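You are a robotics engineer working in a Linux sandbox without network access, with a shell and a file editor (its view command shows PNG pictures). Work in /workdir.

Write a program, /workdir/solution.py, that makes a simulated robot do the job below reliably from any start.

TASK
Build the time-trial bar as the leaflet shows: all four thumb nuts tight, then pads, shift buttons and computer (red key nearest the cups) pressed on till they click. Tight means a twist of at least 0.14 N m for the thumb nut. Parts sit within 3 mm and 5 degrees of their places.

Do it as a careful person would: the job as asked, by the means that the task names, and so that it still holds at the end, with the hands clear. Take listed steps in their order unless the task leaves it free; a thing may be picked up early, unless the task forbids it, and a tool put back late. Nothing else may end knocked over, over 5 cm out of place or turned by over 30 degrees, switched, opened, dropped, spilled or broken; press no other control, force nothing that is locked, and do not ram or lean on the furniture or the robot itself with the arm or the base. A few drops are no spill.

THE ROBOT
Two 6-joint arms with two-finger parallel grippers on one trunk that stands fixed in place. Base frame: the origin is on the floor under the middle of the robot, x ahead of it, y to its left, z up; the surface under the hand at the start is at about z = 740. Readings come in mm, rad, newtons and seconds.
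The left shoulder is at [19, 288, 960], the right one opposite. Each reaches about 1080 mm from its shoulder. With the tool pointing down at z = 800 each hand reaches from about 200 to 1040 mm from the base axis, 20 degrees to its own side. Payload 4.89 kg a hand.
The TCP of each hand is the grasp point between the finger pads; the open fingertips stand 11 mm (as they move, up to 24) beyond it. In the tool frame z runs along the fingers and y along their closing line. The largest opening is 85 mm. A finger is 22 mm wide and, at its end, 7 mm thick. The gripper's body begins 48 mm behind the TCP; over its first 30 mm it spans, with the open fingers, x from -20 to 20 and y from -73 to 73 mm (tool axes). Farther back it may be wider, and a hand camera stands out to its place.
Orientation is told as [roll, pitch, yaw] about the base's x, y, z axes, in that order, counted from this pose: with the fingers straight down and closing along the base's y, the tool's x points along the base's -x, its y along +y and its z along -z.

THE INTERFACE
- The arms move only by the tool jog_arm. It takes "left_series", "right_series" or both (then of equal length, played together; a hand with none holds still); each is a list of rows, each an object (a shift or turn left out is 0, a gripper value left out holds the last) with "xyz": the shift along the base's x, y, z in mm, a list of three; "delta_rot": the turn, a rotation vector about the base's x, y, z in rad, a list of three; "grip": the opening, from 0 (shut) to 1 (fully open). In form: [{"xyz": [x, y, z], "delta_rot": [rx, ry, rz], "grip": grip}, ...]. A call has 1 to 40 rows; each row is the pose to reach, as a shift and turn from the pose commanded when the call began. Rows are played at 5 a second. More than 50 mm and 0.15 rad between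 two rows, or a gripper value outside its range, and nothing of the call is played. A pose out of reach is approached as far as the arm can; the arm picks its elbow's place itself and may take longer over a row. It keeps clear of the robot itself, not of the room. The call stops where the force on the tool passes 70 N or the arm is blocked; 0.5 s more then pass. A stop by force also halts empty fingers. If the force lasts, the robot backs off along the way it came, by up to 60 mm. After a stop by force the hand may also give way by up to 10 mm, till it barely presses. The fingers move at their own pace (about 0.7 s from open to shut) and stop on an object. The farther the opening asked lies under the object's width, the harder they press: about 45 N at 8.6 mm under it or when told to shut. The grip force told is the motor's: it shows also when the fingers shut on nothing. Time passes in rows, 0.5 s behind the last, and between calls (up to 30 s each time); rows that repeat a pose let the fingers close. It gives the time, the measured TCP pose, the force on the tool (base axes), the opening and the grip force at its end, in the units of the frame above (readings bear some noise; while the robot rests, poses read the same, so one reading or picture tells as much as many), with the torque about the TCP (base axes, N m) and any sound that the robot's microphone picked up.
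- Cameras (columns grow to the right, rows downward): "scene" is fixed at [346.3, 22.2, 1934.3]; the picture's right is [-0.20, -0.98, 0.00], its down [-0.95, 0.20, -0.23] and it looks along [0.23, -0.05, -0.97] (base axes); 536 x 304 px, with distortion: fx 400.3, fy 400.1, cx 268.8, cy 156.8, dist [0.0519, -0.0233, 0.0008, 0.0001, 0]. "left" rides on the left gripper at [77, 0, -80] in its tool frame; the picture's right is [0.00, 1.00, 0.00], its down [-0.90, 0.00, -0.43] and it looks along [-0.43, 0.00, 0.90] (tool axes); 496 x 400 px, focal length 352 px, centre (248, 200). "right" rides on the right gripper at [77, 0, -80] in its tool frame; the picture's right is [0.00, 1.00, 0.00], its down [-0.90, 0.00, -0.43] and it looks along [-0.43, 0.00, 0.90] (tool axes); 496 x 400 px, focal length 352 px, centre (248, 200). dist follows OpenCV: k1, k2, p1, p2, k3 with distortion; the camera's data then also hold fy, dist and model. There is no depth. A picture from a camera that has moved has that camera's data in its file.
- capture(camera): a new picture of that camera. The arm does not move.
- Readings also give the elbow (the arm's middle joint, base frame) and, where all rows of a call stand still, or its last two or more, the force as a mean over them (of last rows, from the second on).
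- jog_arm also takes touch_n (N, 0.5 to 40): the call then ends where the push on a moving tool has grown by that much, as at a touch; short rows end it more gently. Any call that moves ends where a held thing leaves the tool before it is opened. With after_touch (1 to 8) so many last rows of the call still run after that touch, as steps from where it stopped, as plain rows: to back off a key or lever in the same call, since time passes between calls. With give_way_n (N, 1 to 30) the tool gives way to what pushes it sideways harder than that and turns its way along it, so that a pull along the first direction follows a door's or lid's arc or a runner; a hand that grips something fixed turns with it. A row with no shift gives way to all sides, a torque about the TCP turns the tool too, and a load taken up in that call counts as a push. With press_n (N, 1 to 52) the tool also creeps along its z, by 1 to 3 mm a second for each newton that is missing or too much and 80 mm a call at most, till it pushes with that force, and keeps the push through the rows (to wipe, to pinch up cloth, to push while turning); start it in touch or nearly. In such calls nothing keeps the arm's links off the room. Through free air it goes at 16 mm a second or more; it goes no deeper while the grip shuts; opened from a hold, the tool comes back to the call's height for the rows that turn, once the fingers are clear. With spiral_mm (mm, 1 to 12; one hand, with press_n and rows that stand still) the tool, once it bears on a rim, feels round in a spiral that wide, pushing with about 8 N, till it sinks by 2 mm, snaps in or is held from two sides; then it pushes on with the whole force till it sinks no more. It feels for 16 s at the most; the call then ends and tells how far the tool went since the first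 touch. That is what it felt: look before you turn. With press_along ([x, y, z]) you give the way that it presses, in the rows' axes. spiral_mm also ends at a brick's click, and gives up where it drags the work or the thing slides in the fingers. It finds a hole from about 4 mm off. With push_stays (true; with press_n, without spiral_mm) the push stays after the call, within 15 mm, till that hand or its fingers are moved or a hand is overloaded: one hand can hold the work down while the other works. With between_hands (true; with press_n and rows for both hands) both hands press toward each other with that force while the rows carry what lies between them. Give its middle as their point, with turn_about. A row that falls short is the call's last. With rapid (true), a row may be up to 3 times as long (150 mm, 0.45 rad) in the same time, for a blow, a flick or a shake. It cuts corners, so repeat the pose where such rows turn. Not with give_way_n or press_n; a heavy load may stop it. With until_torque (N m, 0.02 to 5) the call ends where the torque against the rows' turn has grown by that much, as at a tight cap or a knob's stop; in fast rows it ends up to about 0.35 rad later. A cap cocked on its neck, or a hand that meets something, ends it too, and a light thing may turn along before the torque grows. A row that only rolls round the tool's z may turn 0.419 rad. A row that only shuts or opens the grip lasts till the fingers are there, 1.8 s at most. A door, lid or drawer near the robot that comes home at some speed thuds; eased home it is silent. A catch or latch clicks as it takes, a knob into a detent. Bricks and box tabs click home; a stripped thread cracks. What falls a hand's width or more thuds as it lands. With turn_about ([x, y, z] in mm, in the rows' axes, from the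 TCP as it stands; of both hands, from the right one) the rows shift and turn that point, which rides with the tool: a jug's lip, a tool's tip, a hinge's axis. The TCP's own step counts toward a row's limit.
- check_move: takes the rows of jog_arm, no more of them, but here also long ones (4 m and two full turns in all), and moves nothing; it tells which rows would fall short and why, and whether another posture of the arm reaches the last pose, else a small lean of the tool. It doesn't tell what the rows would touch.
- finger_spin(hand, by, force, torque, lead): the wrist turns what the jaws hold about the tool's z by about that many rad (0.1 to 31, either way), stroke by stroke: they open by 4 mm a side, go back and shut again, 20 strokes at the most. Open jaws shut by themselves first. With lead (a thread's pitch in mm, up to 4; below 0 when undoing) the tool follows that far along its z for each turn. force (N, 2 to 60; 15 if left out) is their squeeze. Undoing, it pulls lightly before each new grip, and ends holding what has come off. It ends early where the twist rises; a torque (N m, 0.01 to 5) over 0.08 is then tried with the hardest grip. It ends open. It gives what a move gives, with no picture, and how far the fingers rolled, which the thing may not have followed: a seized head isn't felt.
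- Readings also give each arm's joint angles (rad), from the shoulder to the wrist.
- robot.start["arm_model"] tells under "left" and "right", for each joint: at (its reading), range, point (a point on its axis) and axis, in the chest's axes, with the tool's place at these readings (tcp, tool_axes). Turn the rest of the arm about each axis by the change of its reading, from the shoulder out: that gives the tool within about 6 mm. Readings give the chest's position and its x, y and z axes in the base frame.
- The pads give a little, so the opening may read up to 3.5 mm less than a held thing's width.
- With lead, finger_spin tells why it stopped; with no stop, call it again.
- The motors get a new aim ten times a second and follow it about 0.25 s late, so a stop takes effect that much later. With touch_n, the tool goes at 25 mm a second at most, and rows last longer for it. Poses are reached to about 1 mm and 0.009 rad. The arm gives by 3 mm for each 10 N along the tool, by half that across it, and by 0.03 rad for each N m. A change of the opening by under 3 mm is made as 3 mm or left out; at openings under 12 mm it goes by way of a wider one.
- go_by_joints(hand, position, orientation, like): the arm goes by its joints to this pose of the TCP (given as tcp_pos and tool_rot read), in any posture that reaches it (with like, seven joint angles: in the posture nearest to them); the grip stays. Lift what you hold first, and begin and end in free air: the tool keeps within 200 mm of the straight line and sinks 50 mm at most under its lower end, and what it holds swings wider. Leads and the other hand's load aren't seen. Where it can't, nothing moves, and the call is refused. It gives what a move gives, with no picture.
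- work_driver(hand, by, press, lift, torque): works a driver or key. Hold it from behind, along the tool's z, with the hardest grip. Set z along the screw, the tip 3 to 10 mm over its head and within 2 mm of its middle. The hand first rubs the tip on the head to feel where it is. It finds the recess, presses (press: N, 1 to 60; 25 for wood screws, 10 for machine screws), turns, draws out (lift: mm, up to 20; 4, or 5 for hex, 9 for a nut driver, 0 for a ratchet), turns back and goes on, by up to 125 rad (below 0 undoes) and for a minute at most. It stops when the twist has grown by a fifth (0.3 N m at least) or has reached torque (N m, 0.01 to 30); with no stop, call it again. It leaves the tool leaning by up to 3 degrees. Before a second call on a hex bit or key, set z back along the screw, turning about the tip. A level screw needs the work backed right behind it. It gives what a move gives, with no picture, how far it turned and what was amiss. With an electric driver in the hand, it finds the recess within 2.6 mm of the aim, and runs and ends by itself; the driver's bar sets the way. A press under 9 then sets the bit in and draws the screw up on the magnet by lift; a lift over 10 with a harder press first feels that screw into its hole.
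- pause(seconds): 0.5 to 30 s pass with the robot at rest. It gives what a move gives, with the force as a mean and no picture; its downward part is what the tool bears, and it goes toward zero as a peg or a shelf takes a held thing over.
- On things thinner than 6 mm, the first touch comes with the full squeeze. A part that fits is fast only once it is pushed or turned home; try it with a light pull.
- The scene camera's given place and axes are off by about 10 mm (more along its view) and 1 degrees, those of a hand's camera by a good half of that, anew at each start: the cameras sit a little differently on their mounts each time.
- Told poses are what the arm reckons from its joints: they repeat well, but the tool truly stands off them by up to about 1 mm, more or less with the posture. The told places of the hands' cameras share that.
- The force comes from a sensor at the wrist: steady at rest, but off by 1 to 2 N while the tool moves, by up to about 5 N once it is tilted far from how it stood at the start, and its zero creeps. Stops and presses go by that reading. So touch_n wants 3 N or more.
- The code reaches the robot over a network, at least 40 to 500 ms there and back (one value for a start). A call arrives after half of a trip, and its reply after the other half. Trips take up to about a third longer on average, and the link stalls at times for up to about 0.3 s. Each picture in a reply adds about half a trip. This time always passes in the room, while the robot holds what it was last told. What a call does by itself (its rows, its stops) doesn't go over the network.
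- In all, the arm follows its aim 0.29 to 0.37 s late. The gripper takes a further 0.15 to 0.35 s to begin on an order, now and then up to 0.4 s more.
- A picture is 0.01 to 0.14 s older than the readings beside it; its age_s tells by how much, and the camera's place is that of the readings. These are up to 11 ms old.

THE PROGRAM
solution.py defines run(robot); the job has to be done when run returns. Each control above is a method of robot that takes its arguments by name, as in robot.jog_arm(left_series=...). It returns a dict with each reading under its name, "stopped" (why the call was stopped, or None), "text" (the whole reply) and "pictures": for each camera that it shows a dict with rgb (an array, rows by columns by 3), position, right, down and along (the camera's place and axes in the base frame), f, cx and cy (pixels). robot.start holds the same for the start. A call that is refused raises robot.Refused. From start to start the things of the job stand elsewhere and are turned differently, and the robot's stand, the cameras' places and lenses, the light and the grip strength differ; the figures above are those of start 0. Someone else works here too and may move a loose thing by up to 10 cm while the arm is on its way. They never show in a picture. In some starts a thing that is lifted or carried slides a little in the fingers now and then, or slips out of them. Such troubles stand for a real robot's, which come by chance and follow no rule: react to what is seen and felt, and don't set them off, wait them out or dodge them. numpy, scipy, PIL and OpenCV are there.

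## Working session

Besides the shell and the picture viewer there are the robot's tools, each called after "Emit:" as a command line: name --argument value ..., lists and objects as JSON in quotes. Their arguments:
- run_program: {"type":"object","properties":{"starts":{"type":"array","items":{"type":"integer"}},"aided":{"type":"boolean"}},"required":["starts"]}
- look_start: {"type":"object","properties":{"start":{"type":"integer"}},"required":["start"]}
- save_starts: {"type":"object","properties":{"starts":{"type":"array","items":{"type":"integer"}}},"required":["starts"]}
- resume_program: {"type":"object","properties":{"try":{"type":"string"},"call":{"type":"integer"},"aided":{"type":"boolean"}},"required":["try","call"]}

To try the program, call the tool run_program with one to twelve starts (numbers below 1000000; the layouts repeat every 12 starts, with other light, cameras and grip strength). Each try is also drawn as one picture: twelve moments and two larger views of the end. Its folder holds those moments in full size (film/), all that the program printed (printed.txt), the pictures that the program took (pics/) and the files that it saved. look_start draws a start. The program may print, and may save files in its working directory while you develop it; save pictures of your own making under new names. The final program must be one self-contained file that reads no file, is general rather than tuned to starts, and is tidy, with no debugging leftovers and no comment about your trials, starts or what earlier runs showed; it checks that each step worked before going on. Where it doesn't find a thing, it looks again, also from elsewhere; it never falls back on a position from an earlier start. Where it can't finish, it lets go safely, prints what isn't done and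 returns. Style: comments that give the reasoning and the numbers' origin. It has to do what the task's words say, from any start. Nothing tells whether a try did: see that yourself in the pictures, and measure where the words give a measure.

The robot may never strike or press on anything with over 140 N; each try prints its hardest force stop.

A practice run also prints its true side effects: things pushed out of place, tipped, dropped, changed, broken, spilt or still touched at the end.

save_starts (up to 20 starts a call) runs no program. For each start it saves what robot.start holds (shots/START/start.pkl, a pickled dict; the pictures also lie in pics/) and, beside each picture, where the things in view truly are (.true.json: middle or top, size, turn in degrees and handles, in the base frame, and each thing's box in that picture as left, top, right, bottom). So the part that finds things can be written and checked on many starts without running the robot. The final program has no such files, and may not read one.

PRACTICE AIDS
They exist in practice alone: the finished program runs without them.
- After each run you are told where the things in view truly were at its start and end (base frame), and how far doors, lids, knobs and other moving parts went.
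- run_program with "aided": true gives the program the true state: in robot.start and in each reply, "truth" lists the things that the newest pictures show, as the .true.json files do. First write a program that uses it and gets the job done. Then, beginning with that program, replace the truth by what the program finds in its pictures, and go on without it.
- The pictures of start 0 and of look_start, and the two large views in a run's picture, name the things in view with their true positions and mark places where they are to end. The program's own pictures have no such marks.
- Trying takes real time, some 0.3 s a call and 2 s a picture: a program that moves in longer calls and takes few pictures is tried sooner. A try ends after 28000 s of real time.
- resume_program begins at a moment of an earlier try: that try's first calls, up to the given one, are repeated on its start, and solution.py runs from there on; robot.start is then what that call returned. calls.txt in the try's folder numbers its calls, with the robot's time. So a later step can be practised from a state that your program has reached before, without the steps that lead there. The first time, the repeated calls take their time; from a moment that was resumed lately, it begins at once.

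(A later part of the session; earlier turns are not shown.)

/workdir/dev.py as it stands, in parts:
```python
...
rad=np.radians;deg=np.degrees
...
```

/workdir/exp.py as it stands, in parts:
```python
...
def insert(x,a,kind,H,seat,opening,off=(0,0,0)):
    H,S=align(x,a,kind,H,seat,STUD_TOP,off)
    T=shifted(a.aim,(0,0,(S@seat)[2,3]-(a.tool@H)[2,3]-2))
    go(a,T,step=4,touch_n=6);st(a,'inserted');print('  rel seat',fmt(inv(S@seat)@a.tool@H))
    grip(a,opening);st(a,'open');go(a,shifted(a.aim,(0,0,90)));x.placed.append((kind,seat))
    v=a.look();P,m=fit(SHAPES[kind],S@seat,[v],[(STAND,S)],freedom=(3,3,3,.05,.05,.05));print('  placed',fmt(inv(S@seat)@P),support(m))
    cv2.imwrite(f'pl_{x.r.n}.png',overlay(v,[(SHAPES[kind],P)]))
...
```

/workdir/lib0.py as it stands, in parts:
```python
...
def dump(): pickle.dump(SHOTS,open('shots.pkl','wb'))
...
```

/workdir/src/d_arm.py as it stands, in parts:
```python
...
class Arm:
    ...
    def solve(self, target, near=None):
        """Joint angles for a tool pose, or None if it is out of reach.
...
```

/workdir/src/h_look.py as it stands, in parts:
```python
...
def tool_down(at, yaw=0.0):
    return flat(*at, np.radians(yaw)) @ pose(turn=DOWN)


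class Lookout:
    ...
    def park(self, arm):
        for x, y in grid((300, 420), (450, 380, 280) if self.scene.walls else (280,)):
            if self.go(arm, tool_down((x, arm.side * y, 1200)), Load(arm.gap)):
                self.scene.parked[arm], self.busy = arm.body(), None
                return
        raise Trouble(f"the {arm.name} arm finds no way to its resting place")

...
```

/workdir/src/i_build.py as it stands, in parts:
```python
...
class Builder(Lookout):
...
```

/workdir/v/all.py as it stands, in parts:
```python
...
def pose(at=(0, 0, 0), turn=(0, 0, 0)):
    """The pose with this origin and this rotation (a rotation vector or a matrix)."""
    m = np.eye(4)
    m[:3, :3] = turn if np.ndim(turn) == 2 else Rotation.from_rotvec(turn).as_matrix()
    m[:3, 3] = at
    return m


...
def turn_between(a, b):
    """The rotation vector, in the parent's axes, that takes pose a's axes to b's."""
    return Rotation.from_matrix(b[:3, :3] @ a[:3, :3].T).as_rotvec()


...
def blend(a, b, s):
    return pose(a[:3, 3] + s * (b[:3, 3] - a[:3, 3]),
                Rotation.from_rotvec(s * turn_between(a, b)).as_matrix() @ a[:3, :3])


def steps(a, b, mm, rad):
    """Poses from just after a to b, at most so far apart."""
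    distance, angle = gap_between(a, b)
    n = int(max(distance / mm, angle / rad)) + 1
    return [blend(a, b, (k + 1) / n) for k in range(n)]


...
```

```bash
cd /workdir; cat src/c_vision.py
```

```text
# ---------------------------------------------------------------------------------------------
# Seeing: shapes are fitted to the edges in pictures
# ---------------------------------------------------------------------------------------------

# Hue and its tolerance in degrees; brightness against the table's. Gloss and shade shift both a lot.
HUES = {"red": (0, 9), "orange": (20, 9), "yellow": (46, 11), "blue": (214, 14)}
GREYS = {"black": (0, 0.5), "dark": (0.35, 0.92), "silver": (0.3, 9), "white": (1.0, 9)}


def ramp(value, zero, one):
    return np.clip((value - zero) / (one - zero), 0, 1)


def grey_levels(change, light):
    """A small change of light in the picture's own levels, so that dark edges count as they do for the eye."""
    return 116 * change / (np.maximum(light.mean(-1), 0) + 0.003) ** 0.55


def to_bytes(image):
    """Values from 0 to 1 as bytes, which take a quarter of the memory."""
    return (255 * image + 0.5).astype(np.uint8)


@functools.cache
def fingers(gap):
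    return Body(finger_solids(gap))


class Sight:
    """What a hand camera has in view from one tool pose. It follows the arm's latest calibration."""

    def __init__(self, arm, tool, gap):
        self.arm, self.tool = arm, tool
        self.fingers = (fingers(round(gap)), tool)
        self.focal = arm.lens["f"]
        self.centre = np.array([arm.lens["cx"], arm.lens["cy"]]) - 0.5
        self.size = np.array(np.shape(arm.lens["rgb"])[1::-1])

    @property
    def camera(self):
        return self.tool @ CAMERA_MOUNT @ self.arm.camera_error

    def project(self, points):
        """Pixels of points in the base frame; far off the picture for points behind the camera."""
        q = apply(inv(self.camera), points)
        return self.focal * q[..., :2] / np.maximum(q[..., 2:], 1e-2) + self.centre

    def shows(self, points, others=(), grow=1.0):
        """Which points lie in the picture, hidden neither by the fingers nor by the other things."""
        pixels = self.project(points)
        seen = np.all((pixels > 3) & (pixels < self.size - 4), axis=1)
        for shape, where in (self.fingers, *others):
            if seen.any():
                back = inv(where)
                seen[seen] = ~shape.hides(apply(back, points[seen]), apply(back, self.camera[:3, 3]), grow)
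        return seen

    def share(self, shape, where, others):
        """How much of the shape is in the picture and not hidden by other things."""
        return self.shows(apply(where, shape.points[::1 + len(shape.points) // 40]), others).mean()


class View(Sight):
    """One picture of a hand camera."""

    def __init__(self, picture, arm):
        axes = Rotation.from_matrix(np.array([picture["right"], picture["down"], picture["along"]]).T)
        super().__init__(arm, pose(picture["position"], axes.as_matrix()) @ inv(CAMERA_MOUNT), arm.gap)
        self.rgb = np.asarray(picture["rgb"])
        # Blur acts on light, not on stored values: only in linear light does an edge keep its place.
        self.light = cv2.GaussianBlur((self.rgb.astype(np.float32) / 255) ** 2.2, (0, 0), 0.6)
        # Most of a picture is smooth, so its median contrast is the grain; edges are judged against that.
        rows = self.light[::4]
        self.grain = max(1.0, np.median(grey_levels(norm(rows[:, 2:] - rows[:, :-2]) / 2, rows[:, 1:-1])))
        self.tints = {}

    def clear_of(self, things):
        """A mask of the pixels that show neither the fingers nor any of these things."""
        mask = np.ones(self.rgb.shape[:2], np.uint8)
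        for shape, where in (self.fingers, *things):
            to_camera = inv(self.camera) @ where
            for solid in shape.solids:
                q = apply(to_camera, solid.corners)
                if (q[:, 2] > 5).any():
                    pixels = self.focal * q[:, :2] / np.maximum(q[:, 2:], 5) + self.centre
                    cv2.fillConvexPoly(mask, cv2.convexHull(pixels.round().astype(np.int32)), 0)
        return cv2.erode(mask, np.ones((7, 7)), borderValue=0)

    def tone(self):
        """The picture with the grey of the table, which fills most of it, scaled to 1."""
        image = self.light ** (1 / 2.2)
        pixels = image[160::2, ::2].reshape(-1, 3)      # below the fingers
        value = pixels.mean(1)
        return image / np.maximum(np.median(pixels[value >= 0.6 * np.percentile(value, 80)], axis=0), 0.05)

    def tint(self, colour):
        """How well each pixel has this colour, from 0 to 1."""
        if colour not in self.tints:
            hue, saturation, value = cv2.split(cv2.cvtColor(self.tone, cv2.COLOR_RGB2HSV))
            if colour in HUES:
                middle, half_width = HUES[colour]
                off = abs((hue - middle + 180) % 360 - 180)
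                tint = ramp(off, half_width + 6, half_width) * ramp(saturation, 0.2, 0.35) * ramp(value, 0.1, 0.2)
            elif colour in GREYS:
                low, high = GREYS[colour]
                tint = ramp(value, low - 0.12, low) * ramp(value, high + 0.12, high) * ramp(saturation * value, 0.25, 0.15)
            else:
                tint = self.bare()
            self.tints[colour] = to_bytes(tint)
        return self.tints[colour] / np.float32(255)

    def bare(self):
        """A mask of the pixels that show bare table: wide smooth patches of its grey, and shade."""
        image = cv2.GaussianBlur(np.log(self.tone + 0.15), (0, 0), 1.0)
        slope = sum(cv2.Sobel(image, -1, *order, scale=1 / 8) ** 2 for order in ((0, 1), (1, 0))).mean(2) ** 0.5
        value = self.tone.mean(2)
        smooth = (slope < 0.025) & (value > 0.3) & (np.ptp(self.tone, axis=2) < 0.2)
        labels, count = ndimage.label(ndimage.binary_erosion(smooth, border_value=1))
        wide = (np.bincount(labels.ravel()) > 500) & (ndimage.mean(value, labels, np.arange(count + 1)) < 1.19)
        return ndimage.binary_dilation((labels > 0) & (wide[labels] | (value < 0.8)), iterations=2)

    def sample(self, image, pixels):
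        pixels = np.clip(pixels, -5, 5000).astype(np.float32)
        return cv2.remap(image, pixels[..., 0], pixels[..., 1], cv2.INTER_CUBIC, borderMode=cv2.BORDER_REPLICATE)


class EdgeMatch:
    """A shape's visible edge points in one view, each with the picture's edge next to it."""

    def __init__(self, view, shape, where, others, reach):
        self.view = view
        index, outline = shape.edges_seen(apply(inv(where), view.camera[:3, 3]))
        seen = view.shows(apply(where, shape.points[index]), others)
        index, self.outline = index[seen], outline[seen]
        self.points, self.is_mark = shape.points[index], shape.is_mark[index]
        self.count = len(index)
        if not self.count:
            return
        pixels = view.project(apply(where, self.points))
        step = view.project(apply(where, self.points + 0.1 * shape.tangents[index])) - pixels
        self.normals = unit(step[:, ::-1] * [-1, 1])
        self.length = 10 * norm(step) * shape.lengths[index]                # in pixels
        self.tolerance = np.maximum(1.3, shape.tolerance * view.focal / norm(apply(where, self.points) - view.camera[:3, 3]))
        offsets = np.arange(-reach - 1.5, reach + 1.51, 0.5)
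        # Three profiles side by side even out the grain.
        aside = unit(step) * np.clip(self.length / 3, 0.7, 1.5)[:, None]
        profile = sum(view.sample(view.light, (pixels + k * aside)[:, None] + offsets[:, None] * self.normals[:, None])
                      for k in (-1, 0, 1)) / 3
        rise = profile[:, 2:] - profile[:, :-2]
        slope, offsets = norm(rise), offsets[2:-2]
        contrast = grey_levels(slope, profile[:, 1:-1])[:, 1:-1] / view.grain
        peaks = (slope[:, 1:-1] >= slope[:, 2:]) & (slope[:, 1:-1] > slope[:, :-2])
        merit = peaks * np.minimum(contrast, 20) * np.exp(-0.7 * (offsets / reach) ** 2)
        rows, k = np.arange(self.count), merit.argmax(1)
        a, b, c = (slope[rows, k + i] for i in range(3))
        self.offset = offsets[k] + np.clip(0.25 * (a - c) / np.minimum(a - 2 * b + c, -1e-9), -0.25, 0.25)
        self.found = pixels + self.offset[:, None] * self.normals
        # Grain alone makes peaks of up to three times its median.
        self.strength = ramp(contrast[rows, k], 2.5, 7) * peaks[rows, k]
        self.polarity = np.sign(rise[rows, k + 1].sum(1))

    def linearised(self, where, about):
        """Misses along the normals, and their change with a small move of the shape and of the camera."""
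        to_camera = inv(self.view.camera) @ where
        q = apply(to_camera, self.points)
        miss = np.einsum("ij,ij->i", self.view.project(apply(where, self.points)) - self.found, self.normals)
        by_q = np.c_[self.normals, -np.einsum("ij,ij->i", self.normals, q[:, :2]) / q[:, 2]]
        by_q *= self.view.focal / q[:, 2:]
        by_point = by_q @ (to_camera @ about)[:3, :3]
        return miss, np.c_[by_point, np.cross(apply(inv(about), self.points), by_point)], -np.c_[by_q, np.cross(q, by_q)]


# How far a pose on the table may differ from its guess, along and about x, y, z (mm, rad).
ON_TABLE = (30, 30, 0.7, 0.003, 0.003, 0.5)
VIEW_NOISE = 0.5        # px: the told pose of each single view is off by about that
EDGE_NOISE = 1.0        # px for 3 px of edge; above their scatter, since neighbours err together


def fit(shape, guess, views, others=(), freedom=ON_TABLE, reaches=(6, 3, 2, 1.5), about=np.eye(4), calibrate=False):
    """The pose near the guess at which the shape's edges lie best on those of the pictures.

    The freedom counts along and about the axes of about, a pose in the shape's frame.
    With calibrate, the error of the camera's mount is solved for too. Returns the pose and the
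    edge matches of the last round.
    """
    where, matches = guess, []
    for reach in reaches:
        matches = [m for m in (EdgeMatch(v, shape, where, others, reach) for v in views) if m.count]
        if not matches:
            break
        # Unknowns: pose (6), camera mount (6), a shift of all edges to their dark side, a shift per view.
        blocks = []
        for i, m in enumerate(matches):
            miss, by_pose, by_camera = m.linearised(where, about)
            by_view = np.zeros((m.count, 2 * len(matches)))
            by_view[:, 2 * i:2 * i + 2] = m.normals
            weight = m.strength * np.minimum(m.length / 3, 1.5) / EDGE_NOISE ** 2
            blocks.append(np.c_[miss, weight, by_pose, by_camera, m.polarity, by_view])
        table = np.vstack(blocks)
        miss, weight, jacobian = table[:, 0], table[:, 1], table[:, 2:]
        spread = np.r_[freedom, np.array([10, 10, 10, 0.02, 0.02, 0.02]) * (1 if calibrate else 1e-6), 0.3,
                       np.full(2 * len(matches), VIEW_NOISE / 4 if len(matches) > 1 else 1e-4)]
        so_far = inv(guess @ about) @ where @ about
        drift = np.zeros(len(spread))
        drift[:6] = np.r_[so_far[:3, 3], turn_between(np.eye(4), so_far)]
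        x = np.zeros(len(spread))
        for _ in range(6):
            w = weight / (1 + ((miss + jacobian @ x) / (reach / 3)) ** 2)
            x = -np.linalg.solve(jacobian.T @ (jacobian * w[:, None]) + np.diag(spread ** -2.0),
                                 jacobian.T @ (w * miss) + drift / spread ** 2)
        where = squared(where @ about @ pose(x[:3], x[3:6]) @ inv(about))
        if calibrate:
            views[0].arm.camera_error = views[0].arm.camera_error @ pose(x[6:9], x[9:12])
    return where, matches


def support(matches):
    """The share of the visible outline and marks that has an edge of the picture on it."""
    hit = total = 0.0
    for m in matches:
        length = m.length * (m.outline | m.is_mark)
        hit += (length * m.strength * (abs(m.offset) < m.tolerance)).sum()
        total += length.sum()
    return hit / max(total, 20.0)
```

```bash
cd /workdir; cat src/e_find.py; cat sv.py; cat t43.py | head -60
```

```text
# ---------------------------------------------------------------------------------------------
# Finding: pictures are laid onto level planes, where a shape's outline is slid over them
# ---------------------------------------------------------------------------------------------

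CELL, LEVEL, DIRECTIONS = 2.5, 5.0, 8       # mm across, mm in height, bins of edge direction


def pattern(shape, colour, rest=np.eye(4)):
    """Rows (x, y, z, direction) along the shape's outline and marks from above, and points of its colour."""
    corners = apply(rest, shape.corners)
    eye = apply(inv(rest), np.r_[corners[:, :2].mean(0), 5000])
    index, is_outline = shape.edges_seen(eye)
    tangents = shape.tangents[index] @ rest[:3, :3].T
    keep = (is_outline | shape.is_mark[index]) & (abs(tangents[:, 2]) < 0.9)
    edges = np.c_[apply(rest, shape.points[index]), np.arctan2(tangents[:, 1], tangents[:, 0])][keep]
    chance = shape.lengths[index][keep]
    some = np.random.default_rng(0).choice(len(edges), min(60, len(edges)), replace=False, p=chance / chance.sum())
    return edges[some], {colour: apply(rest, shape.painted[:20])}


def leaflet_corner(side):
    """The pattern of one lower corner of a leaflet, which is seldom in view as a whole."""
    along, y = np.arange(0.0, 160, 10), side * LEAFLET_WIDTH / 2
    bottom = [(0, y - side * t, 0, np.pi / 2) for t in along]
    upright = [(0.57 * z, y, z, 0) for z in along // 40 * 20]
    # The bare table beside it tells the corner from the printed frames.
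    return np.array(bottom + upright), {"white": np.array([(0.57 * z, y - side * (t + 10), z) for z in (10, 40) for t in along]),
                                        "bare": grid((10, 30), y + side * np.array([15, 30]), (0,))}


class TableMap:
    """What several views show together of a rectangle of the table and of the space above it."""

    def __init__(self, views, known, low, high):
        self.low = np.array(low, float)
        self.size = tuple(np.ceil((np.array(high) - low) / CELL).astype(int))
        self.views = [(view, view.clear_of(known)) for view in views]
        self.cache = {}

    def layers(self, height):
        """For each view: a function that lays an image onto this level, where it is seen, and how far off."""
        cells = np.array([[0, CELL, self.low[0]], [CELL, 0, self.low[1]], [0, 0, TABLE_Z + height], [0, 0, 1]])
        rows, columns = (i.astype(np.float32) for i in np.ogrid[:self.size[0], :self.size[1]])
        for view, clear in self.views:
            to_camera = (inv(view.camera) @ cells)[:3]
            lens = np.array([[view.focal, 0, view.centre[0]], [0, view.focal, view.centre[1]], [0, 0, 1]])
            lay = functools.partial(cv2.warpPerspective, M=lens @ to_camera, dsize=self.size[::-1],
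                                    flags=cv2.INTER_LINEAR | cv2.WARP_INVERSE_MAP)
            a, b, c = to_camera[2].astype(np.float32)
            depth = a * columns + b * rows + c
            seen = lay(clear.astype(np.float32)) * (depth > 20)
            if seen.any():
                yield view, lay, seen, depth

    def mean(self, height, feature, channels=()):
        """A feature's mean over the views; near ones count more, as they show more."""
        total, weights = np.zeros(channels + self.size, np.float32), np.full(self.size, 0.02, np.float32)
        for view, lay, seen, depth in self.layers(height):
            weight = seen / np.maximum(depth / 300, 1) ** 3
            total += weight * feature(view, lay)
            weights += weight
        return total / weights

    def edges(self, height):
        """For each direction, how clearly the views agree on an edge that runs that way."""
        def doubled_angle(view, lay):
            image = lay(np.log(view.tone + 0.15))
            dx, dy = (cv2.Sobel(image, -1, *order, scale=1 / 8) for order in ((0, 1), (1, 0)))
            add = np.ones((1, 3), np.float32)
            a, b = cv2.transform(dy * dy - dx * dx, add), cv2.transform(-2 * dx * dy, add)
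            return np.array([a, b]) / (np.hypot(a, b) + 0.003)    # half weight at 3 % a cell: above soft shadows
        if height not in self.cache:
            a, b = self.mean(height, doubled_angle, (2,))
            angles = 2 * np.pi * np.arange(DIRECTIONS, dtype=np.float32) / DIRECTIONS
            self.cache[height] = [to_bytes(cv2.GaussianBlur(np.maximum(a * np.cos(t) + b * np.sin(t), 0), (0, 0), 0.6))
                                  for t in angles]
        return self.cache[height]

    def tints(self, height, colour):
        if (height, colour) not in self.cache:
            self.cache[height, colour] = to_bytes(self.mean(height, lambda view, lay: lay(view.tint(colour))))
        return self.cache[height, colour]

    def along(self, images, points, yaw):
        """The mean over these points, each in its own image, for every place of the origin."""
        total = np.zeros(self.size, np.uint16)
        for image, shift in zip(images, (apply(flat(0, 0, 0, yaw), points[:, :3])[:, :2] / CELL).round().astype(int)):
            if np.all(abs(shift) < self.size):
                target = tuple(slice(max(0, -s), n - max(0, s)) for s, n in zip(shift, self.size))
                total[target] += image[tuple(slice(max(0, s), n - max(0, -s)) for s, n in zip(shift, self.size))]
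        return total / np.float32(255 * len(points))

    def search(self, edges, patches, yaws, count):
        """The poses on the table at which outline and colour suit a pattern best, with their scores."""
        step = LEVEL if np.ptp(edges[:, 2]) < 100 else 4 * LEVEL
        # Both long sides have to show: one alone could be any straight edge.
        sides = np.array_split(edges[edges[:, 1].argsort()], 2)
        best, best_yaw = np.zeros(self.size, np.float32), np.zeros(self.size)
        for yaw in yaws:
            score = np.ones(self.size, np.float32)
            for colour, points in patches.items():
                score *= self.along([self.tints(2 * step * round(z / step / 2), colour) for z in points[:, 2]], points, yaw)
            for side in sides:
                fields = [self.edges(step * round(z / step))[round((direction + yaw) / np.pi * DIRECTIONS) % DIRECTIONS]
                          for z, direction in side[:, 2:]]
                score *= np.sqrt(self.along(fields, side, yaw))
            best_yaw[score > best] = yaw
            np.maximum(best, score, out=best)
        peaks = np.argwhere((best == cv2.dilate(best, np.ones((9, 9)))) & (best > 0.08))
        peaks = sorted(map(tuple, peaks), key=lambda cell: -best[cell])[:count]
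        return [(float(best[cell]), flat(*(self.low + CELL * np.array(cell)), TABLE_Z, best_yaw[cell])) for cell in peaks]

    def long_line(self, axis, span, search):
        """Where, within search, an edge of the table lies that crosses this axis; None if none shows.

        Looks along the stretch of the other axis given by span, and allows for a skew of 2 degrees.
        """
        field = np.moveaxis(self.edges(0)[0 if axis else DIRECTIONS // 2], axis, 0) / 255
        seen = np.moveaxis(self.mean(0, lambda view, lay: 1) > 0.5, axis, 0)
        places, others = (self.low[i] + CELL * np.arange(self.size[i]) for i in (axis, 1 - axis))
        columns = np.flatnonzero((others > span[0]) & (others < span[1]))
        best = np.zeros(len(places))
        for skew in np.radians(np.arange(-2, 2.1, 0.5)):
            rows = np.arange(len(places))[:, None] + np.round(skew * (columns - columns.mean())).astype(int)
            rows = np.clip(rows, 0, len(places) - 1)
            best = np.maximum(best, field[rows, columns].sum(1) / np.maximum(seen[rows, columns].sum(1), 500 / CELL))
        best *= (places > min(search)) & (places < max(search))
        # A wall's foot has a second edge just behind, that of its shadow; take the nearer one.
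        strong = places[best > max(0.36, 0.7 * best.max())]
        return strong[abs(strong - search[0]).argmin()] if len(strong) else None

    def clutter(self, low, high):
        """Solids round whatever stands between these corners and is not known.

        A place is taken if it is in view and next to no view shows bare table behind it.
        """
        heights = np.arange(2, 300, 10)
        cells = self.low + CELL * np.moveaxis(np.indices(self.size), 0, 2)[::2, ::2]
        taken = np.zeros((*cells.shape[:2], len(heights)), bool)
        for k, height in enumerate(heights):
            views, bare = np.zeros((2, *self.size), np.float32)
            for view, lay, seen, _ in self.layers(height):
                views += seen
                bare += seen * lay(view.tint("bare"))
            taken[..., k] = ((views > (0.5 if k else 1.5)) & (bare < 0.15 * views))[::2, ::2]
        # Thin shreds are shadows and the like, and what is there stands on the table.
        taken[..., 0] &= np.all((cells > low) & (cells < high), axis=2)
        taken = ndimage.binary_opening(taken & taken[..., :1], np.ones((3, 3, 1)))
        labels = ndimage.label(taken)[0]
        index = np.argwhere(taken & np.isin(labels, labels[..., 0]))
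        points = np.c_[cells[index[:, 0], index[:, 1]], TABLE_Z + heights[index[:, 2]] + 5]
        # One hull for each thing and each 60 mm square, so that none swallows a part beside it.
        group = np.unique(np.c_[labels[tuple(index.T)], index[:, :2] // 12], axis=0, return_inverse=True)[1].ravel()
        spread = grid((-1, 1), (-1, 1), (-10, 0))
        return [(points[group == g, None] + spread).reshape(-1, 3) for g in np.unique(group)]


def best_views(views, shape, where, others, count):
    worth = [v.share(shape, where, others) / norm(v.camera[:3, 3] - where[:3, 3]) for v in views]
    return [views[i] for i in np.argsort(worth)[::-1][:count] if worth[i] > 0]


def colour_share(views, shape, where, colour, others):
    """How well the pixels that the shape would cover have its colour."""
    tints = []
    for view in views:
        points = apply(where, shape.painted)
        pixels = view.project(points[view.shows(points, others, 2.0)])
        if len(pixels):
            tints += view.sample(view.tint(colour), pixels[None])[0].tolist()
    return np.sum(tints) / max(len(tints), 5)


def examine(shape, colour, guess, views, others, freedom=ON_TABLE, reaches=(8, 5, 3, 2)):
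    """Fits a shape near the guess. Returns how credible it is there, from 0 to 1, and its pose."""
    views = best_views(views, shape, guess, others, 4)
    where, matches = fit(shape, guess, views, others, freedom, reaches, about=pose(turn=guess[:3, :3].T))
    return support(matches) * min(1.0, colour_share(views, shape, where, colour, others) / 0.7), where
from dev import *
import json
def load(n,run='012'):
    d=pickle.load(open(f'/workdir/runs/{run}_start{n}/shots.pkl','rb'))
    arms={'left':FakeArm(),'right':FakeArm()}
    vs=[]
    for h,t,p in d['shots']:
        v=View(p,arms[h]);v.tag=(h,t);vs.append(v)
    return arms,vs
def truth(n):
    out=[]
    for c in ('scene','left','right'):
        for t in json.load(open(f'/workdir/shots/{n}/pics/000_{c}.true.json'))['things']:
            if not any(u['centre']==t['centre'] for u in out): out.append(t)
    return out
def silhouette(v,things):
    m=np.zeros(v.rgb.shape[:2],np.uint8)
    for sh,T in things:
        for s in sh.solids:
            q=apply(inv(v.camera)@T,s.corners)
            if (q[:,2]>3).sum()<3: continue
            uv=v.focal*q[:,:2]/np.maximum(q[:,2:],3)+v.centre
            cv2.fillConvexPoly(m,cv2.convexHull(uv.round().astype(np.int32)),1)
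    return m
def mosaic(vs,h=0,cell=2.,x0=150,x1=1250,y0=-950,y1=750):
    X,Y=np.meshgrid(np.arange(x1,x0,-cell),np.arange(y1,y0,-cell),indexing='ij');P=np.dstack([X,Y,np.full_like(X,740+h)])
    L=[]
    for v in vs:
        uv=v.project(P);m=cv2.dilate(silhouette(v,[v.fingers]),np.ones((9,9)))
        uvf=np.clip(uv,-5,5000).astype(np.float32)
        ok=cv2.remap(1-m,uvf[...,0],uvf[...,1],cv2.INTER_NEAREST)>0
        im=v.sample(v.rgb,uv).astype(np.float32);im[~ok]=np.nan;L.append(im)
    import warnings;warnings.simplefilter('ignore')
    return np.nan_to_num(np.nanmedian(L,0)).astype(np.uint8)[:,:,::-1].copy()
def runview(run,name,arm,gap=85):
    d=json.load(open(f'/workdir/runs/{run}/pics/{name}.json'));d['rgb']=cv2.imread(f'/workdir/runs/{run}/pics/{name}.png')[:,:,::-1].copy()
    arm.reading=dict(arm.reading);arm.reading[arm.name+'_finger_gap']=gap
    return View(d,arm)
def runworld(run,cp):
    s=pickle.load(open(f'/workdir/runs/{run}/cp{cp}.pkl','rb'));n=int(run.split('start')[1])%12
    class R: start=pickle.load(open(f'/workdir/shots/{n}/start.pkl','rb'))
    R.start['arm_model']=s['model'];R.start.update(s['chest']);R.start['pictures']=dict(zip(('left','right'),s['lens']))
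    b=Builder(R);restore(b,s);return b
def picmap(run):
    "call number -> picture name"
    calls=[int(l.split()[0]) for l in open(f'/workdir/runs/{run}/calls.txt') if 'capture' in l]
    names=sorted({os.path.basename(f)[:-5] for f in glob.glob(f'/workdir/runs/{run}/pics/*.json') if not os.path.basename(f).startswith('000')},key=lambda x:int(x.split('_')[0]))
    return dict(zip(calls,names))
from t42 import *
b=runworld('020_start30',266);sc=b.scene;L=b.arms[0]
print(sc.parked[L][0].solids[0].corners.mean(0))
p=min(sc.loose(KIND['cup']),key=lambda p:norm(p.pose[:2,3]-(776,436)))
for x,y in grid((300,420),(450,380,280)):
  T0=tool_down((x,y,1200));sp=sc.space(L)
  if sp.posture([T0]) is None: continue
  setarm(L,T0,28);print('park',x,y,sp.ease(T0,Load(85)),sp.slack(L.joints))
  for T in list(viewpoints(p.middle,220)):
    if sp.ease(T,Load(85))>=8 and sp.posture([T]) is not None:
        t=time.time();rows=sp.route(T,Load(85));print(30,fmt(T),round(time.time()-t,1));show(sp,rows,Load(85));break
b=runworld('020_start32',193);sc=b.scene;L=b.arms[0]
p=min(sc.loose(KIND['extension']),key=lambda p:norm(p.pose[:2,3]-(519,461)))
spots=b.spots(p,p.middle);g=best_grasp(b.spaces(p),p.kind,p.pose,lambda arm,hold,held:None if b.spot_for(arm,p,spots,hold,held) is None else 0)
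print(fmt(g.way_out[-1]),g.hold)
setarm(L,g.way_out[-1],23);p.pose=None;p.held=True;b.carried=p,g
T=shifted(b.spot_for(L,p,spots,g.hold,g.held),(0,0,50));sp=sc.space(L);t=time.time();rows=sp.route(T,b.load());print(32,fmt(T),round(time.time()-t,1));show(sp,rows,b.load())
```

```bash
cd /workdir; cat t42.py | head -30; grep -n -E "TROUBLE|detour" runs/025_start29/log.txt | head -8; grep -n -E "TROUBLE|detour" runs/025_start35/log.txt | head -5; grep -n -E "TROUBLE|detour|DROPPED" runs/025_start30/log.txt | head -20; ls runs/025_start29 | grep -v "^k0"; head -3 runs/025_start29/calls.txt | cut -c1-300
```

```text
# offline test of routes in the cases that failed
from sv import *
import dev
def setarm(arm,T,gap):
    q=arm.solve(T);r=dict(arm.reading);j=np.array(r[arm.name+'_joint angles'],float);j[arm.turning]=q
    r[arm.name+'_joint angles']=j;r[arm.name+'_finger_gap']=gap;arm.reading=r;arm.aim=T
def P(x,e): return pose(x,Rotation.from_euler('xyz',e,degrees=True).as_matrix())
def show(sp,rows,load):
    if not rows: print('   none');return
    q=sp.arm.joints;E=[]
    for r in rows: q=sp.arm.solve(r,q);E.append((sp.ease(r,load),sp.slack(q),180-deg(tilt_of(r))))
    E=np.array(E);print('   rows',len(rows),'ease',E[::max(1,len(E)//12),0].round(0),'min slack',E[:,1].min().round(1),'lean',E[:,2].max().round(),'maxstep',np.max([gap_between(a,b) for a,b in zip([sp.arm.aim]+rows,rows)],0).round(3))
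if __name__=='__main__':
    b=runworld('020_start29',92);sc=b.scene;L=b.arms[0]
    p=min(sc.loose(KIND['red riser']),key=lambda p:norm(p.pose[:2,3]-(868,447)))
    setarm(L,P((812.35,391.84,831.37),(-179.9,25.14,-135.16)),85)
    spots=b.spots(p,p.middle);g=best_grasp(b.spaces(p),p.kind,p.pose,lambda arm,hold,held:None if b.spot_for(arm,p,spots,hold,held) is None else 0)
    t=time.time();sp=sc.space(L);rows=sp.route(g.way_in[-1],Load(g.opening));print(29,fmt(g.way_in[-1]),time.time()-t);show(sp,rows,Load(g.opening))
    b=runworld('020_start30',266);sc=b.scene;L=b.arms[0]
    p=min(sc.loose(KIND['cup']),key=lambda p:norm(p.pose[:2,3]-(776,436)))
    setarm(L,tool_down((300,280,1200)),85);sp=sc.space(L);print('high',sc.high,sc.low)
    for T in list(viewpoints(p.middle,220)):
        if sp.ease(T,Load(85))>=8 and sp.posture([T]) is not None:
            t=time.time();rows=sp.route(T,Load(85));print(30,fmt(T),round(time.time()-t,1));show(sp,rows,Load(85))
3:[56 126s]   detour 5
44:[101 282s]   detour 4
45:[102 290s]   TROUBLE the left arm was stopped: it fell short [227.25 359.61 933.45] [-159.89  -21.89  150.78] 85.00 [-1.7 -0.4  0.4]
46:[103 292s]   TROUBLE the left arm fell short [227.35 359.71 934.65] [-159.89  -21.89  150.78] 85.00 [-1.4  0.   0.4]
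47:[104 294s]   TROUBLE the left arm fell short [227.35 359.71 934.55] [-159.89  -21.89  150.78] 85.00 [-1.4  0.1  0.3]
48:[105 295s]   TROUBLE the left arm fell short [227.35 359.71 934.55] [-159.89  -21.89  150.78] 85.00 [-1.5  0.   0.5]
49:[106 297s]   TROUBLE the left arm fell short [227.35 359.71 934.55] [-159.89  -21.89  150.78] 85.00 [-1.4  0.   0.4]
50:[107 299s]   TROUBLE the left arm fell short [227.35 359.71 934.55] [-159.89  -21.89  150.78] 85.00 [-1.4 -0.1  0.3]
3:[56 97s]   detour 5
25:[70 159s]   detour 2
27:[72 166s]   detour 4
32:[81 209s]   detour 5
36:[91 237s]   TROUBLE the fingers didn't shut on the red riser [560.07 386.8  836.87] [180.   -11.92 166.76] 42.30 [-1.   0.8  0.3]
3:[56 119s]   detour 4
38:[82 210s]   detour 5
98:[177 424s]   detour 4
152:[275 658s]   detour 4
174:[324 782s]   TROUBLE the thumb nut has slid in the fingers [679.05 -29.3  933.47] [-179.94   -0.25  180.  ] 19.90 [-0.5  0.4 -0.1]
259:[473 1723s]   TROUBLE the right arm was stopped: stopped in row 6 (right hand): the held thing left the tool; the commanded pose is  [ 788.29 -468.94  949.72] [-179.89    0.11 -108.72] 0.00 [-0.7 -0.9 -1.7]
260:[474 1724s]   DROPPED pad [  90.02 -384.41  210.16] [-179.86   -0.05 -108.68]
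265:[489 1757s]   TROUBLE the right arm was stopped: stopped in row 13 (right hand): the held thing left the tool; the commanded pose is [ 739.89 -234.09  950.35] [-179.89    0.17 -147.8 ] 0.00 [-1. -1. -1.]
266:[490 1758s]   DROPPED pad [  41.42 -149.6   210.76] [-179.95    0.15 -147.75]
267:[516 1817s]   detour 5
268:[539 1873s]   detour 6
308:[640 2100s]   detour 5
309:[663 2157s]   detour 4
313:[688 2235s]   TROUBLE no pad is to be found [785.22  24.94 934.77] [-179.9     0.2    -0.15] 84.80 [0.1 0.6 0. ]
314:[703 2267s]   detour 4
315:[726 2325s]   detour 5
319:[751 2403s]   TROUBLE no pad is to be found [784.12  25.41 935.27] [-179.85    0.13    0.22] 84.80 [-0.1  0.2  0.5]
320:[766 2434s]   detour 4
321:[789 2490s]   detour 5
325:[815 2573s]   TROUBLE no pad is to be found [784.6   25.22 935.3 ] [-180.      0.07   -0.01] 84.80 [-0.2  0.2  0.4]
calls.txt
cp67.pkl
cp99.pkl
film
film.png
log.txt
pics
printed.txt
solution.py
1 2.5 s jog_arm
2 5.4 s jog_arm
3 7.4 s jog_arm
```

```bash
cd /workdir; cat > exp_cm.py <<'EOF'
import sys; sys.path.insert(0,'/workdir')
from dev import *
import dev
def run(robot):
    b=Builder(robot);L,R=b.arms
    for a in b.arms: b.park(a)
    def cm(arm,poses):
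        s=arm.aim
        rows=[{"xyz": (p[:3, 3] - s[:3, 3]).tolist(), "delta_rot": turn_between(s, p).tolist()} for p in poses]
        try: return robot.check_move(**{arm.name+'_series':rows})
        except robot.Refused as e: return {'text':'REFUSED '+str(e)}
    def P(x,e): return pose(x,Rotation.from_euler('xyz',e,degrees=True).as_matrix())
    for arm,T in ((L,P((227.35,359.71,934.55),(-159.89,-21.89,150.78))),(L,P((190,359.71,934.55),(-159.89,-21.89,150.78))),(L,P((500,359.71,934.55),(-159.89,-21.89,150.78))),(L,P((1300,359.71,934.55),(180,0,180))),(R,tool_down((459,384,877))),(R,tool_down((300,384,877)))):
        r=cm(arm,steps(arm.aim,T,60,0.2))
        print({k:v for k,v in r.items() if k!='pictures'}); print(arm.solve(T))
EOF
cp exp_cm.py solution.py; cat wrapper.py; grep -n -E "TROUBLE" runs/025_start35/log.txt | sed -n 2,5p
```

```text
import sys
sys.path.insert(0,'/workdir')
import dev
def run(robot):
    dev.main(robot)
59:[127 328s]   TROUBLE the right arm fell short [459.22 383.96 876.52] [ 179.77   41.42 -173.7 ] 85.00 [-0.3 -0.7 -0.9]
60:[128 329s]   TROUBLE the right arm fell short [459.52 383.86 876.82] [ 179.66   41.42 -173.7 ] 85.00 [-0.2 -0.8 -0.8]
61:[129 330s]   TROUBLE the right arm fell short [459.52 383.86 876.82] [ 179.77   41.42 -173.7 ] 85.00 [-0.3 -0.6 -0.8]
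62:[130 331s]   TROUBLE the right arm fell short [459.52 383.86 876.82] [ 179.77   41.42 -173.7 ] 85.00 [-0.2 -0.8 -1. ]
```

Emit:
run_program --starts '[29]'

```text
start 29: the program ran to its end; ended at 8 s after 8 calls; force stops 0; side effects: none; picture: runs/026_start29/film.png
truly, at the start (base frame, mm): tall red riser middle [867.0, 447.0, 750.0], turned -139.0 degrees; tall red riser middle [536.0, -319.0, 750.0], turned -150.0 degrees; short silver riser middle [835.0, 93.0, 745.0], turned -12.0 degrees; short silver riser middle [1031.0, -415.0, 745.0], turned -21.0 degrees; blue bridge middle [880.0, -83.0, 746.0], turned 95.0 degrees; bar extension middle [650.0, 156.0, 782.0], turned 97.0 degrees; bar extension middle [819.0, -276.0, 782.0], turned -77.0 degrees; white arm cup middle [615.0, 287.0, 750.0], turned 69.0 degrees; white arm cup middle [582.0, -145.0, 750.0], turned 116.0 degrees; thumb nut middle [796.0, 318.0, 746.0], turned -84.0 degrees; thumb nut middle [652.0, 63.0, 746.0], turned -91.0 degrees; grey arm pad middle [897.0, 239.0, 750.0], turned 161.0 degrees; orange shift button middle [1083.0, 238.0, 752.0], turned -133.0 degrees; thumb nut middle [679.0, -3.0, 746.0], turned 92.0 degrees; thumb nut middle [664.0, -336.0, 746.0], turned -5.0 degrees; grey arm pad middle [812.0, -419.0, 750.0], turned -67.0 degrees
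truly, at the end (base frame, mm): tall red riser middle [867.0, 447.0, 750.0], turned -139.0 degrees; tall red riser middle [536.0, -319.0, 750.0], turned -150.0 degrees; short silver riser middle [835.0, 93.0, 745.0], turned -12.0 degrees; short silver riser middle [1031.0, -415.0, 745.0], turned -21.0 degrees; blue bridge middle [880.0, -83.0, 746.0], turned 95.0 degrees; bar extension middle [650.0, 156.0, 782.0], turned 97.0 degrees; bar extension middle [819.0, -276.0, 782.0], turned -77.0 degrees; white arm cup middle [615.0, 287.0, 750.0], turned 69.0 degrees; white arm cup middle [582.0, -145.0, 750.0], turned 116.0 degrees; thumb nut middle [796.0, 318.0, 746.0], turned -84.0 degrees; thumb nut middle [652.0, 63.0, 746.0], turned -91.0 degrees; grey arm pad middle [897.0, 239.0, 750.0], turned 161.0 degrees; orange shift button middle [1083.0, 238.0, 752.0], turned -133.0 degrees; thumb nut middle [679.0, -3.0, 746.0], turned 92.0 degrees; thumb nut middle [664.0, -336.0, 746.0], turned -5.0 degrees; grey arm pad middle [812.0, -419.0, 750.0], turned -67.0 degrees
{'stopped': None, 'text': 'every row is in reach', 'every row is in reach': ''}
[-0.39 -0.5   2.43  1.42  1.63 -0.82]
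{'stopped': None, 'text': "left hand would fall short: row 4, 5 (row 4: the arm would meet the robot's body; short by 6.0 mm and 0.017 rad; no clear posture reaches the last pose from here; it does with the tool turned by [0.175, 0.454, -0.175] rad about the base axes)", 'left hand would fall short': "row 4, 5 (row 4: the arm would meet the robot's body; short by 6.0 mm and 0.017 rad; no clear posture reaches the last pose from here; it does with the tool turned by [0.175, 0.454, -0.175] rad about the base axes)"}
[-0.46 -0.66  2.49  1.33  1.66 -0.87]
{'stopped': None, 'text': 'every row is in reach', 'every row is in reach': ''}
[-0.19  0.24  1.8   1.53  1.53 -0.64]
{'stopped': None, 'text': 'left hand would fall short: row 12, 13, 14, 15, 16, 17, 18 (row 12: joint 3 at its end (1 is at the shoulder); short by 49.0 mm and 0.0 rad; no clear posture reaches the last pose from here)', 'left hand would fall short': 'row 12, 13, 14, 15, 16, 17, 18 (row 12: joint 3 at its end (1 is at the shoulder); short by 49.0 mm and 0.0 rad; no clear posture reaches the last pose from here)'}
None
{'stopped': None, 'text': 'every row is in reach', 'every row is in reach': ''}
[0.96 1.19 0.37 1.56 1.57 0.96]
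{'stopped': None, 'text': 'right hand would fall short: row 9, 10, 11, 12, 13 (row 9: the arm would meet the other arm; short by 18.0 mm and 0.0 rad; another posture of the arm reaches the last pose)', 'right hand would fall short': 'row 9, 10, 11, 12, 13 (row 9: the arm would meet the other arm; short by 18.0 mm and 0.0 rad; another posture of the arm reaches the last pose)'}
[1.12 0.95 0.84 1.8  1.57 1.12]
```

```bash
cd /workdir; cat > exp_cm.py <<'EOF'
import sys; sys.path.insert(0,'/workdir')
from dev import *
import dev
def run(robot):
    b=Builder(robot);L,R=b.arms
    for a in b.arms: b.park(a)
    rng=np.random.default_rng(1);out=[]
    def cm(arm,poses):
        s=arm.aim
        rows=[{"xyz": (p[:3, 3] - s[:3, 3]).tolist(), "delta_rot": turn_between(s, p).tolist()} for p in poses]
        try: return robot.check_move(**{arm.name+'_series':rows})['text']
        except robot.Refused as e: return 'REFUSED '+str(e)
    def sample(arm,other,n):
        k=0
        while k<n:
            x=rng.uniform(100,750) if rng.random()<.7 else rng.uniform(750,1100);y=arm.side*rng.uniform(-600,700);z=rng.uniform(760,1000) if rng.random()<.7 else rng.uniform(1000,1250)
            lean=rad(rng.choice([0,rng.uniform(0,60),rng.uniform(0,60)]));d=rng.uniform(0,2*np.pi)
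            T=pose((x,y,z),Rotation.from_rotvec(lean*np.array([np.cos(d),np.sin(d),0])).as_matrix()@tool_down((0,0,0),rng.uniform(-170,170))[:3,:3])
            if arm.solve(T) is None: continue
            mid=tool_down((650,arm.side*rng.uniform(0,300),1050))
            poses=[blend(arm.aim,mid,s) for s in (.25,.5,.75,1)]+[blend(mid,T,s) for s in np.arange(1,37)/36]
            out.append((arm.name,arm.joints,other.joints,other.tool,np.array(poses),cm(arm,poses)));k+=1
    sample(R,L,250)
    b.go(R,tool_down((300,-450,1200)));b.busy=None
    sample(L,R,350)
    pickle.dump(out,open('cm.pkl','wb'))
EOF
cp exp_cm.py solution.py
```

```text
(no output)
```

Emit:
run_program --starts '[29]'

```text
start 29: the program ran to its end; ended at 294 s after 603 calls; force stops 0; side effects: none; picture: runs/027_start29/film.png
truly, at the start (base frame, mm): tall red riser middle [867.0, 447.0, 750.0], turned -139.0 degrees; tall red riser middle [536.0, -319.0, 750.0], turned -150.0 degrees; short silver riser middle [835.0, 93.0, 745.0], turned -12.0 degrees; short silver riser middle [1031.0, -415.0, 745.0], turned -21.0 degrees; blue bridge middle [880.0, -83.0, 746.0], turned 95.0 degrees; bar extension middle [650.0, 156.0, 782.0], turned 97.0 degrees; bar extension middle [819.0, -276.0, 782.0], turned -77.0 degrees; white arm cup middle [615.0, 287.0, 750.0], turned 69.0 degrees; white arm cup middle [582.0, -145.0, 750.0], turned 116.0 degrees; thumb nut middle [796.0, 318.0, 746.0], turned -84.0 degrees; thumb nut middle [652.0, 63.0, 746.0], turned -91.0 degrees; grey arm pad middle [897.0, 239.0, 750.0], turned 161.0 degrees; orange shift button middle [1083.0, 238.0, 752.0], turned -133.0 degrees; thumb nut middle [679.0, -3.0, 746.0], turned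 92.0 degrees; thumb nut middle [664.0, -336.0, 746.0], turned -5.0 degrees; grey arm pad middle [812.0, -419.0, 750.0], turned -67.0 degrees
truly, at the end (base frame, mm): tall red riser middle [867.0, 447.0, 750.0], turned -139.0 degrees; tall red riser middle [536.0, -319.0, 750.0], turned -150.0 degrees; short silver riser middle [835.0, 93.0, 745.0], turned -12.0 degrees; short silver riser middle [1031.0, -415.0, 745.0], turned -21.0 degrees; blue bridge middle [880.0, -83.0, 746.0], turned 95.0 degrees; bar extension middle [650.0, 156.0, 782.0], turned 97.0 degrees; bar extension middle [819.0, -276.0, 782.0], turned -77.0 degrees; white arm cup middle [615.0, 287.0, 750.0], turned 69.0 degrees; white arm cup middle [582.0, -145.0, 750.0], turned 116.0 degrees; thumb nut middle [796.0, 318.0, 746.0], turned -84.0 degrees; thumb nut middle [652.0, 63.0, 746.0], turned -91.0 degrees; grey arm pad middle [897.0, 239.0, 750.0], turned 161.0 degrees; orange shift button middle [1083.0, 238.0, 752.0], turned -133.0 degrees; thumb nut middle [679.0, -3.0, 746.0], turned 92.0 degrees; thumb nut middle [664.0, -336.0, 746.0], turned -5.0 degrees; grey arm pad middle [812.0, -419.0, 750.0], turned -67.0 degrees
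```

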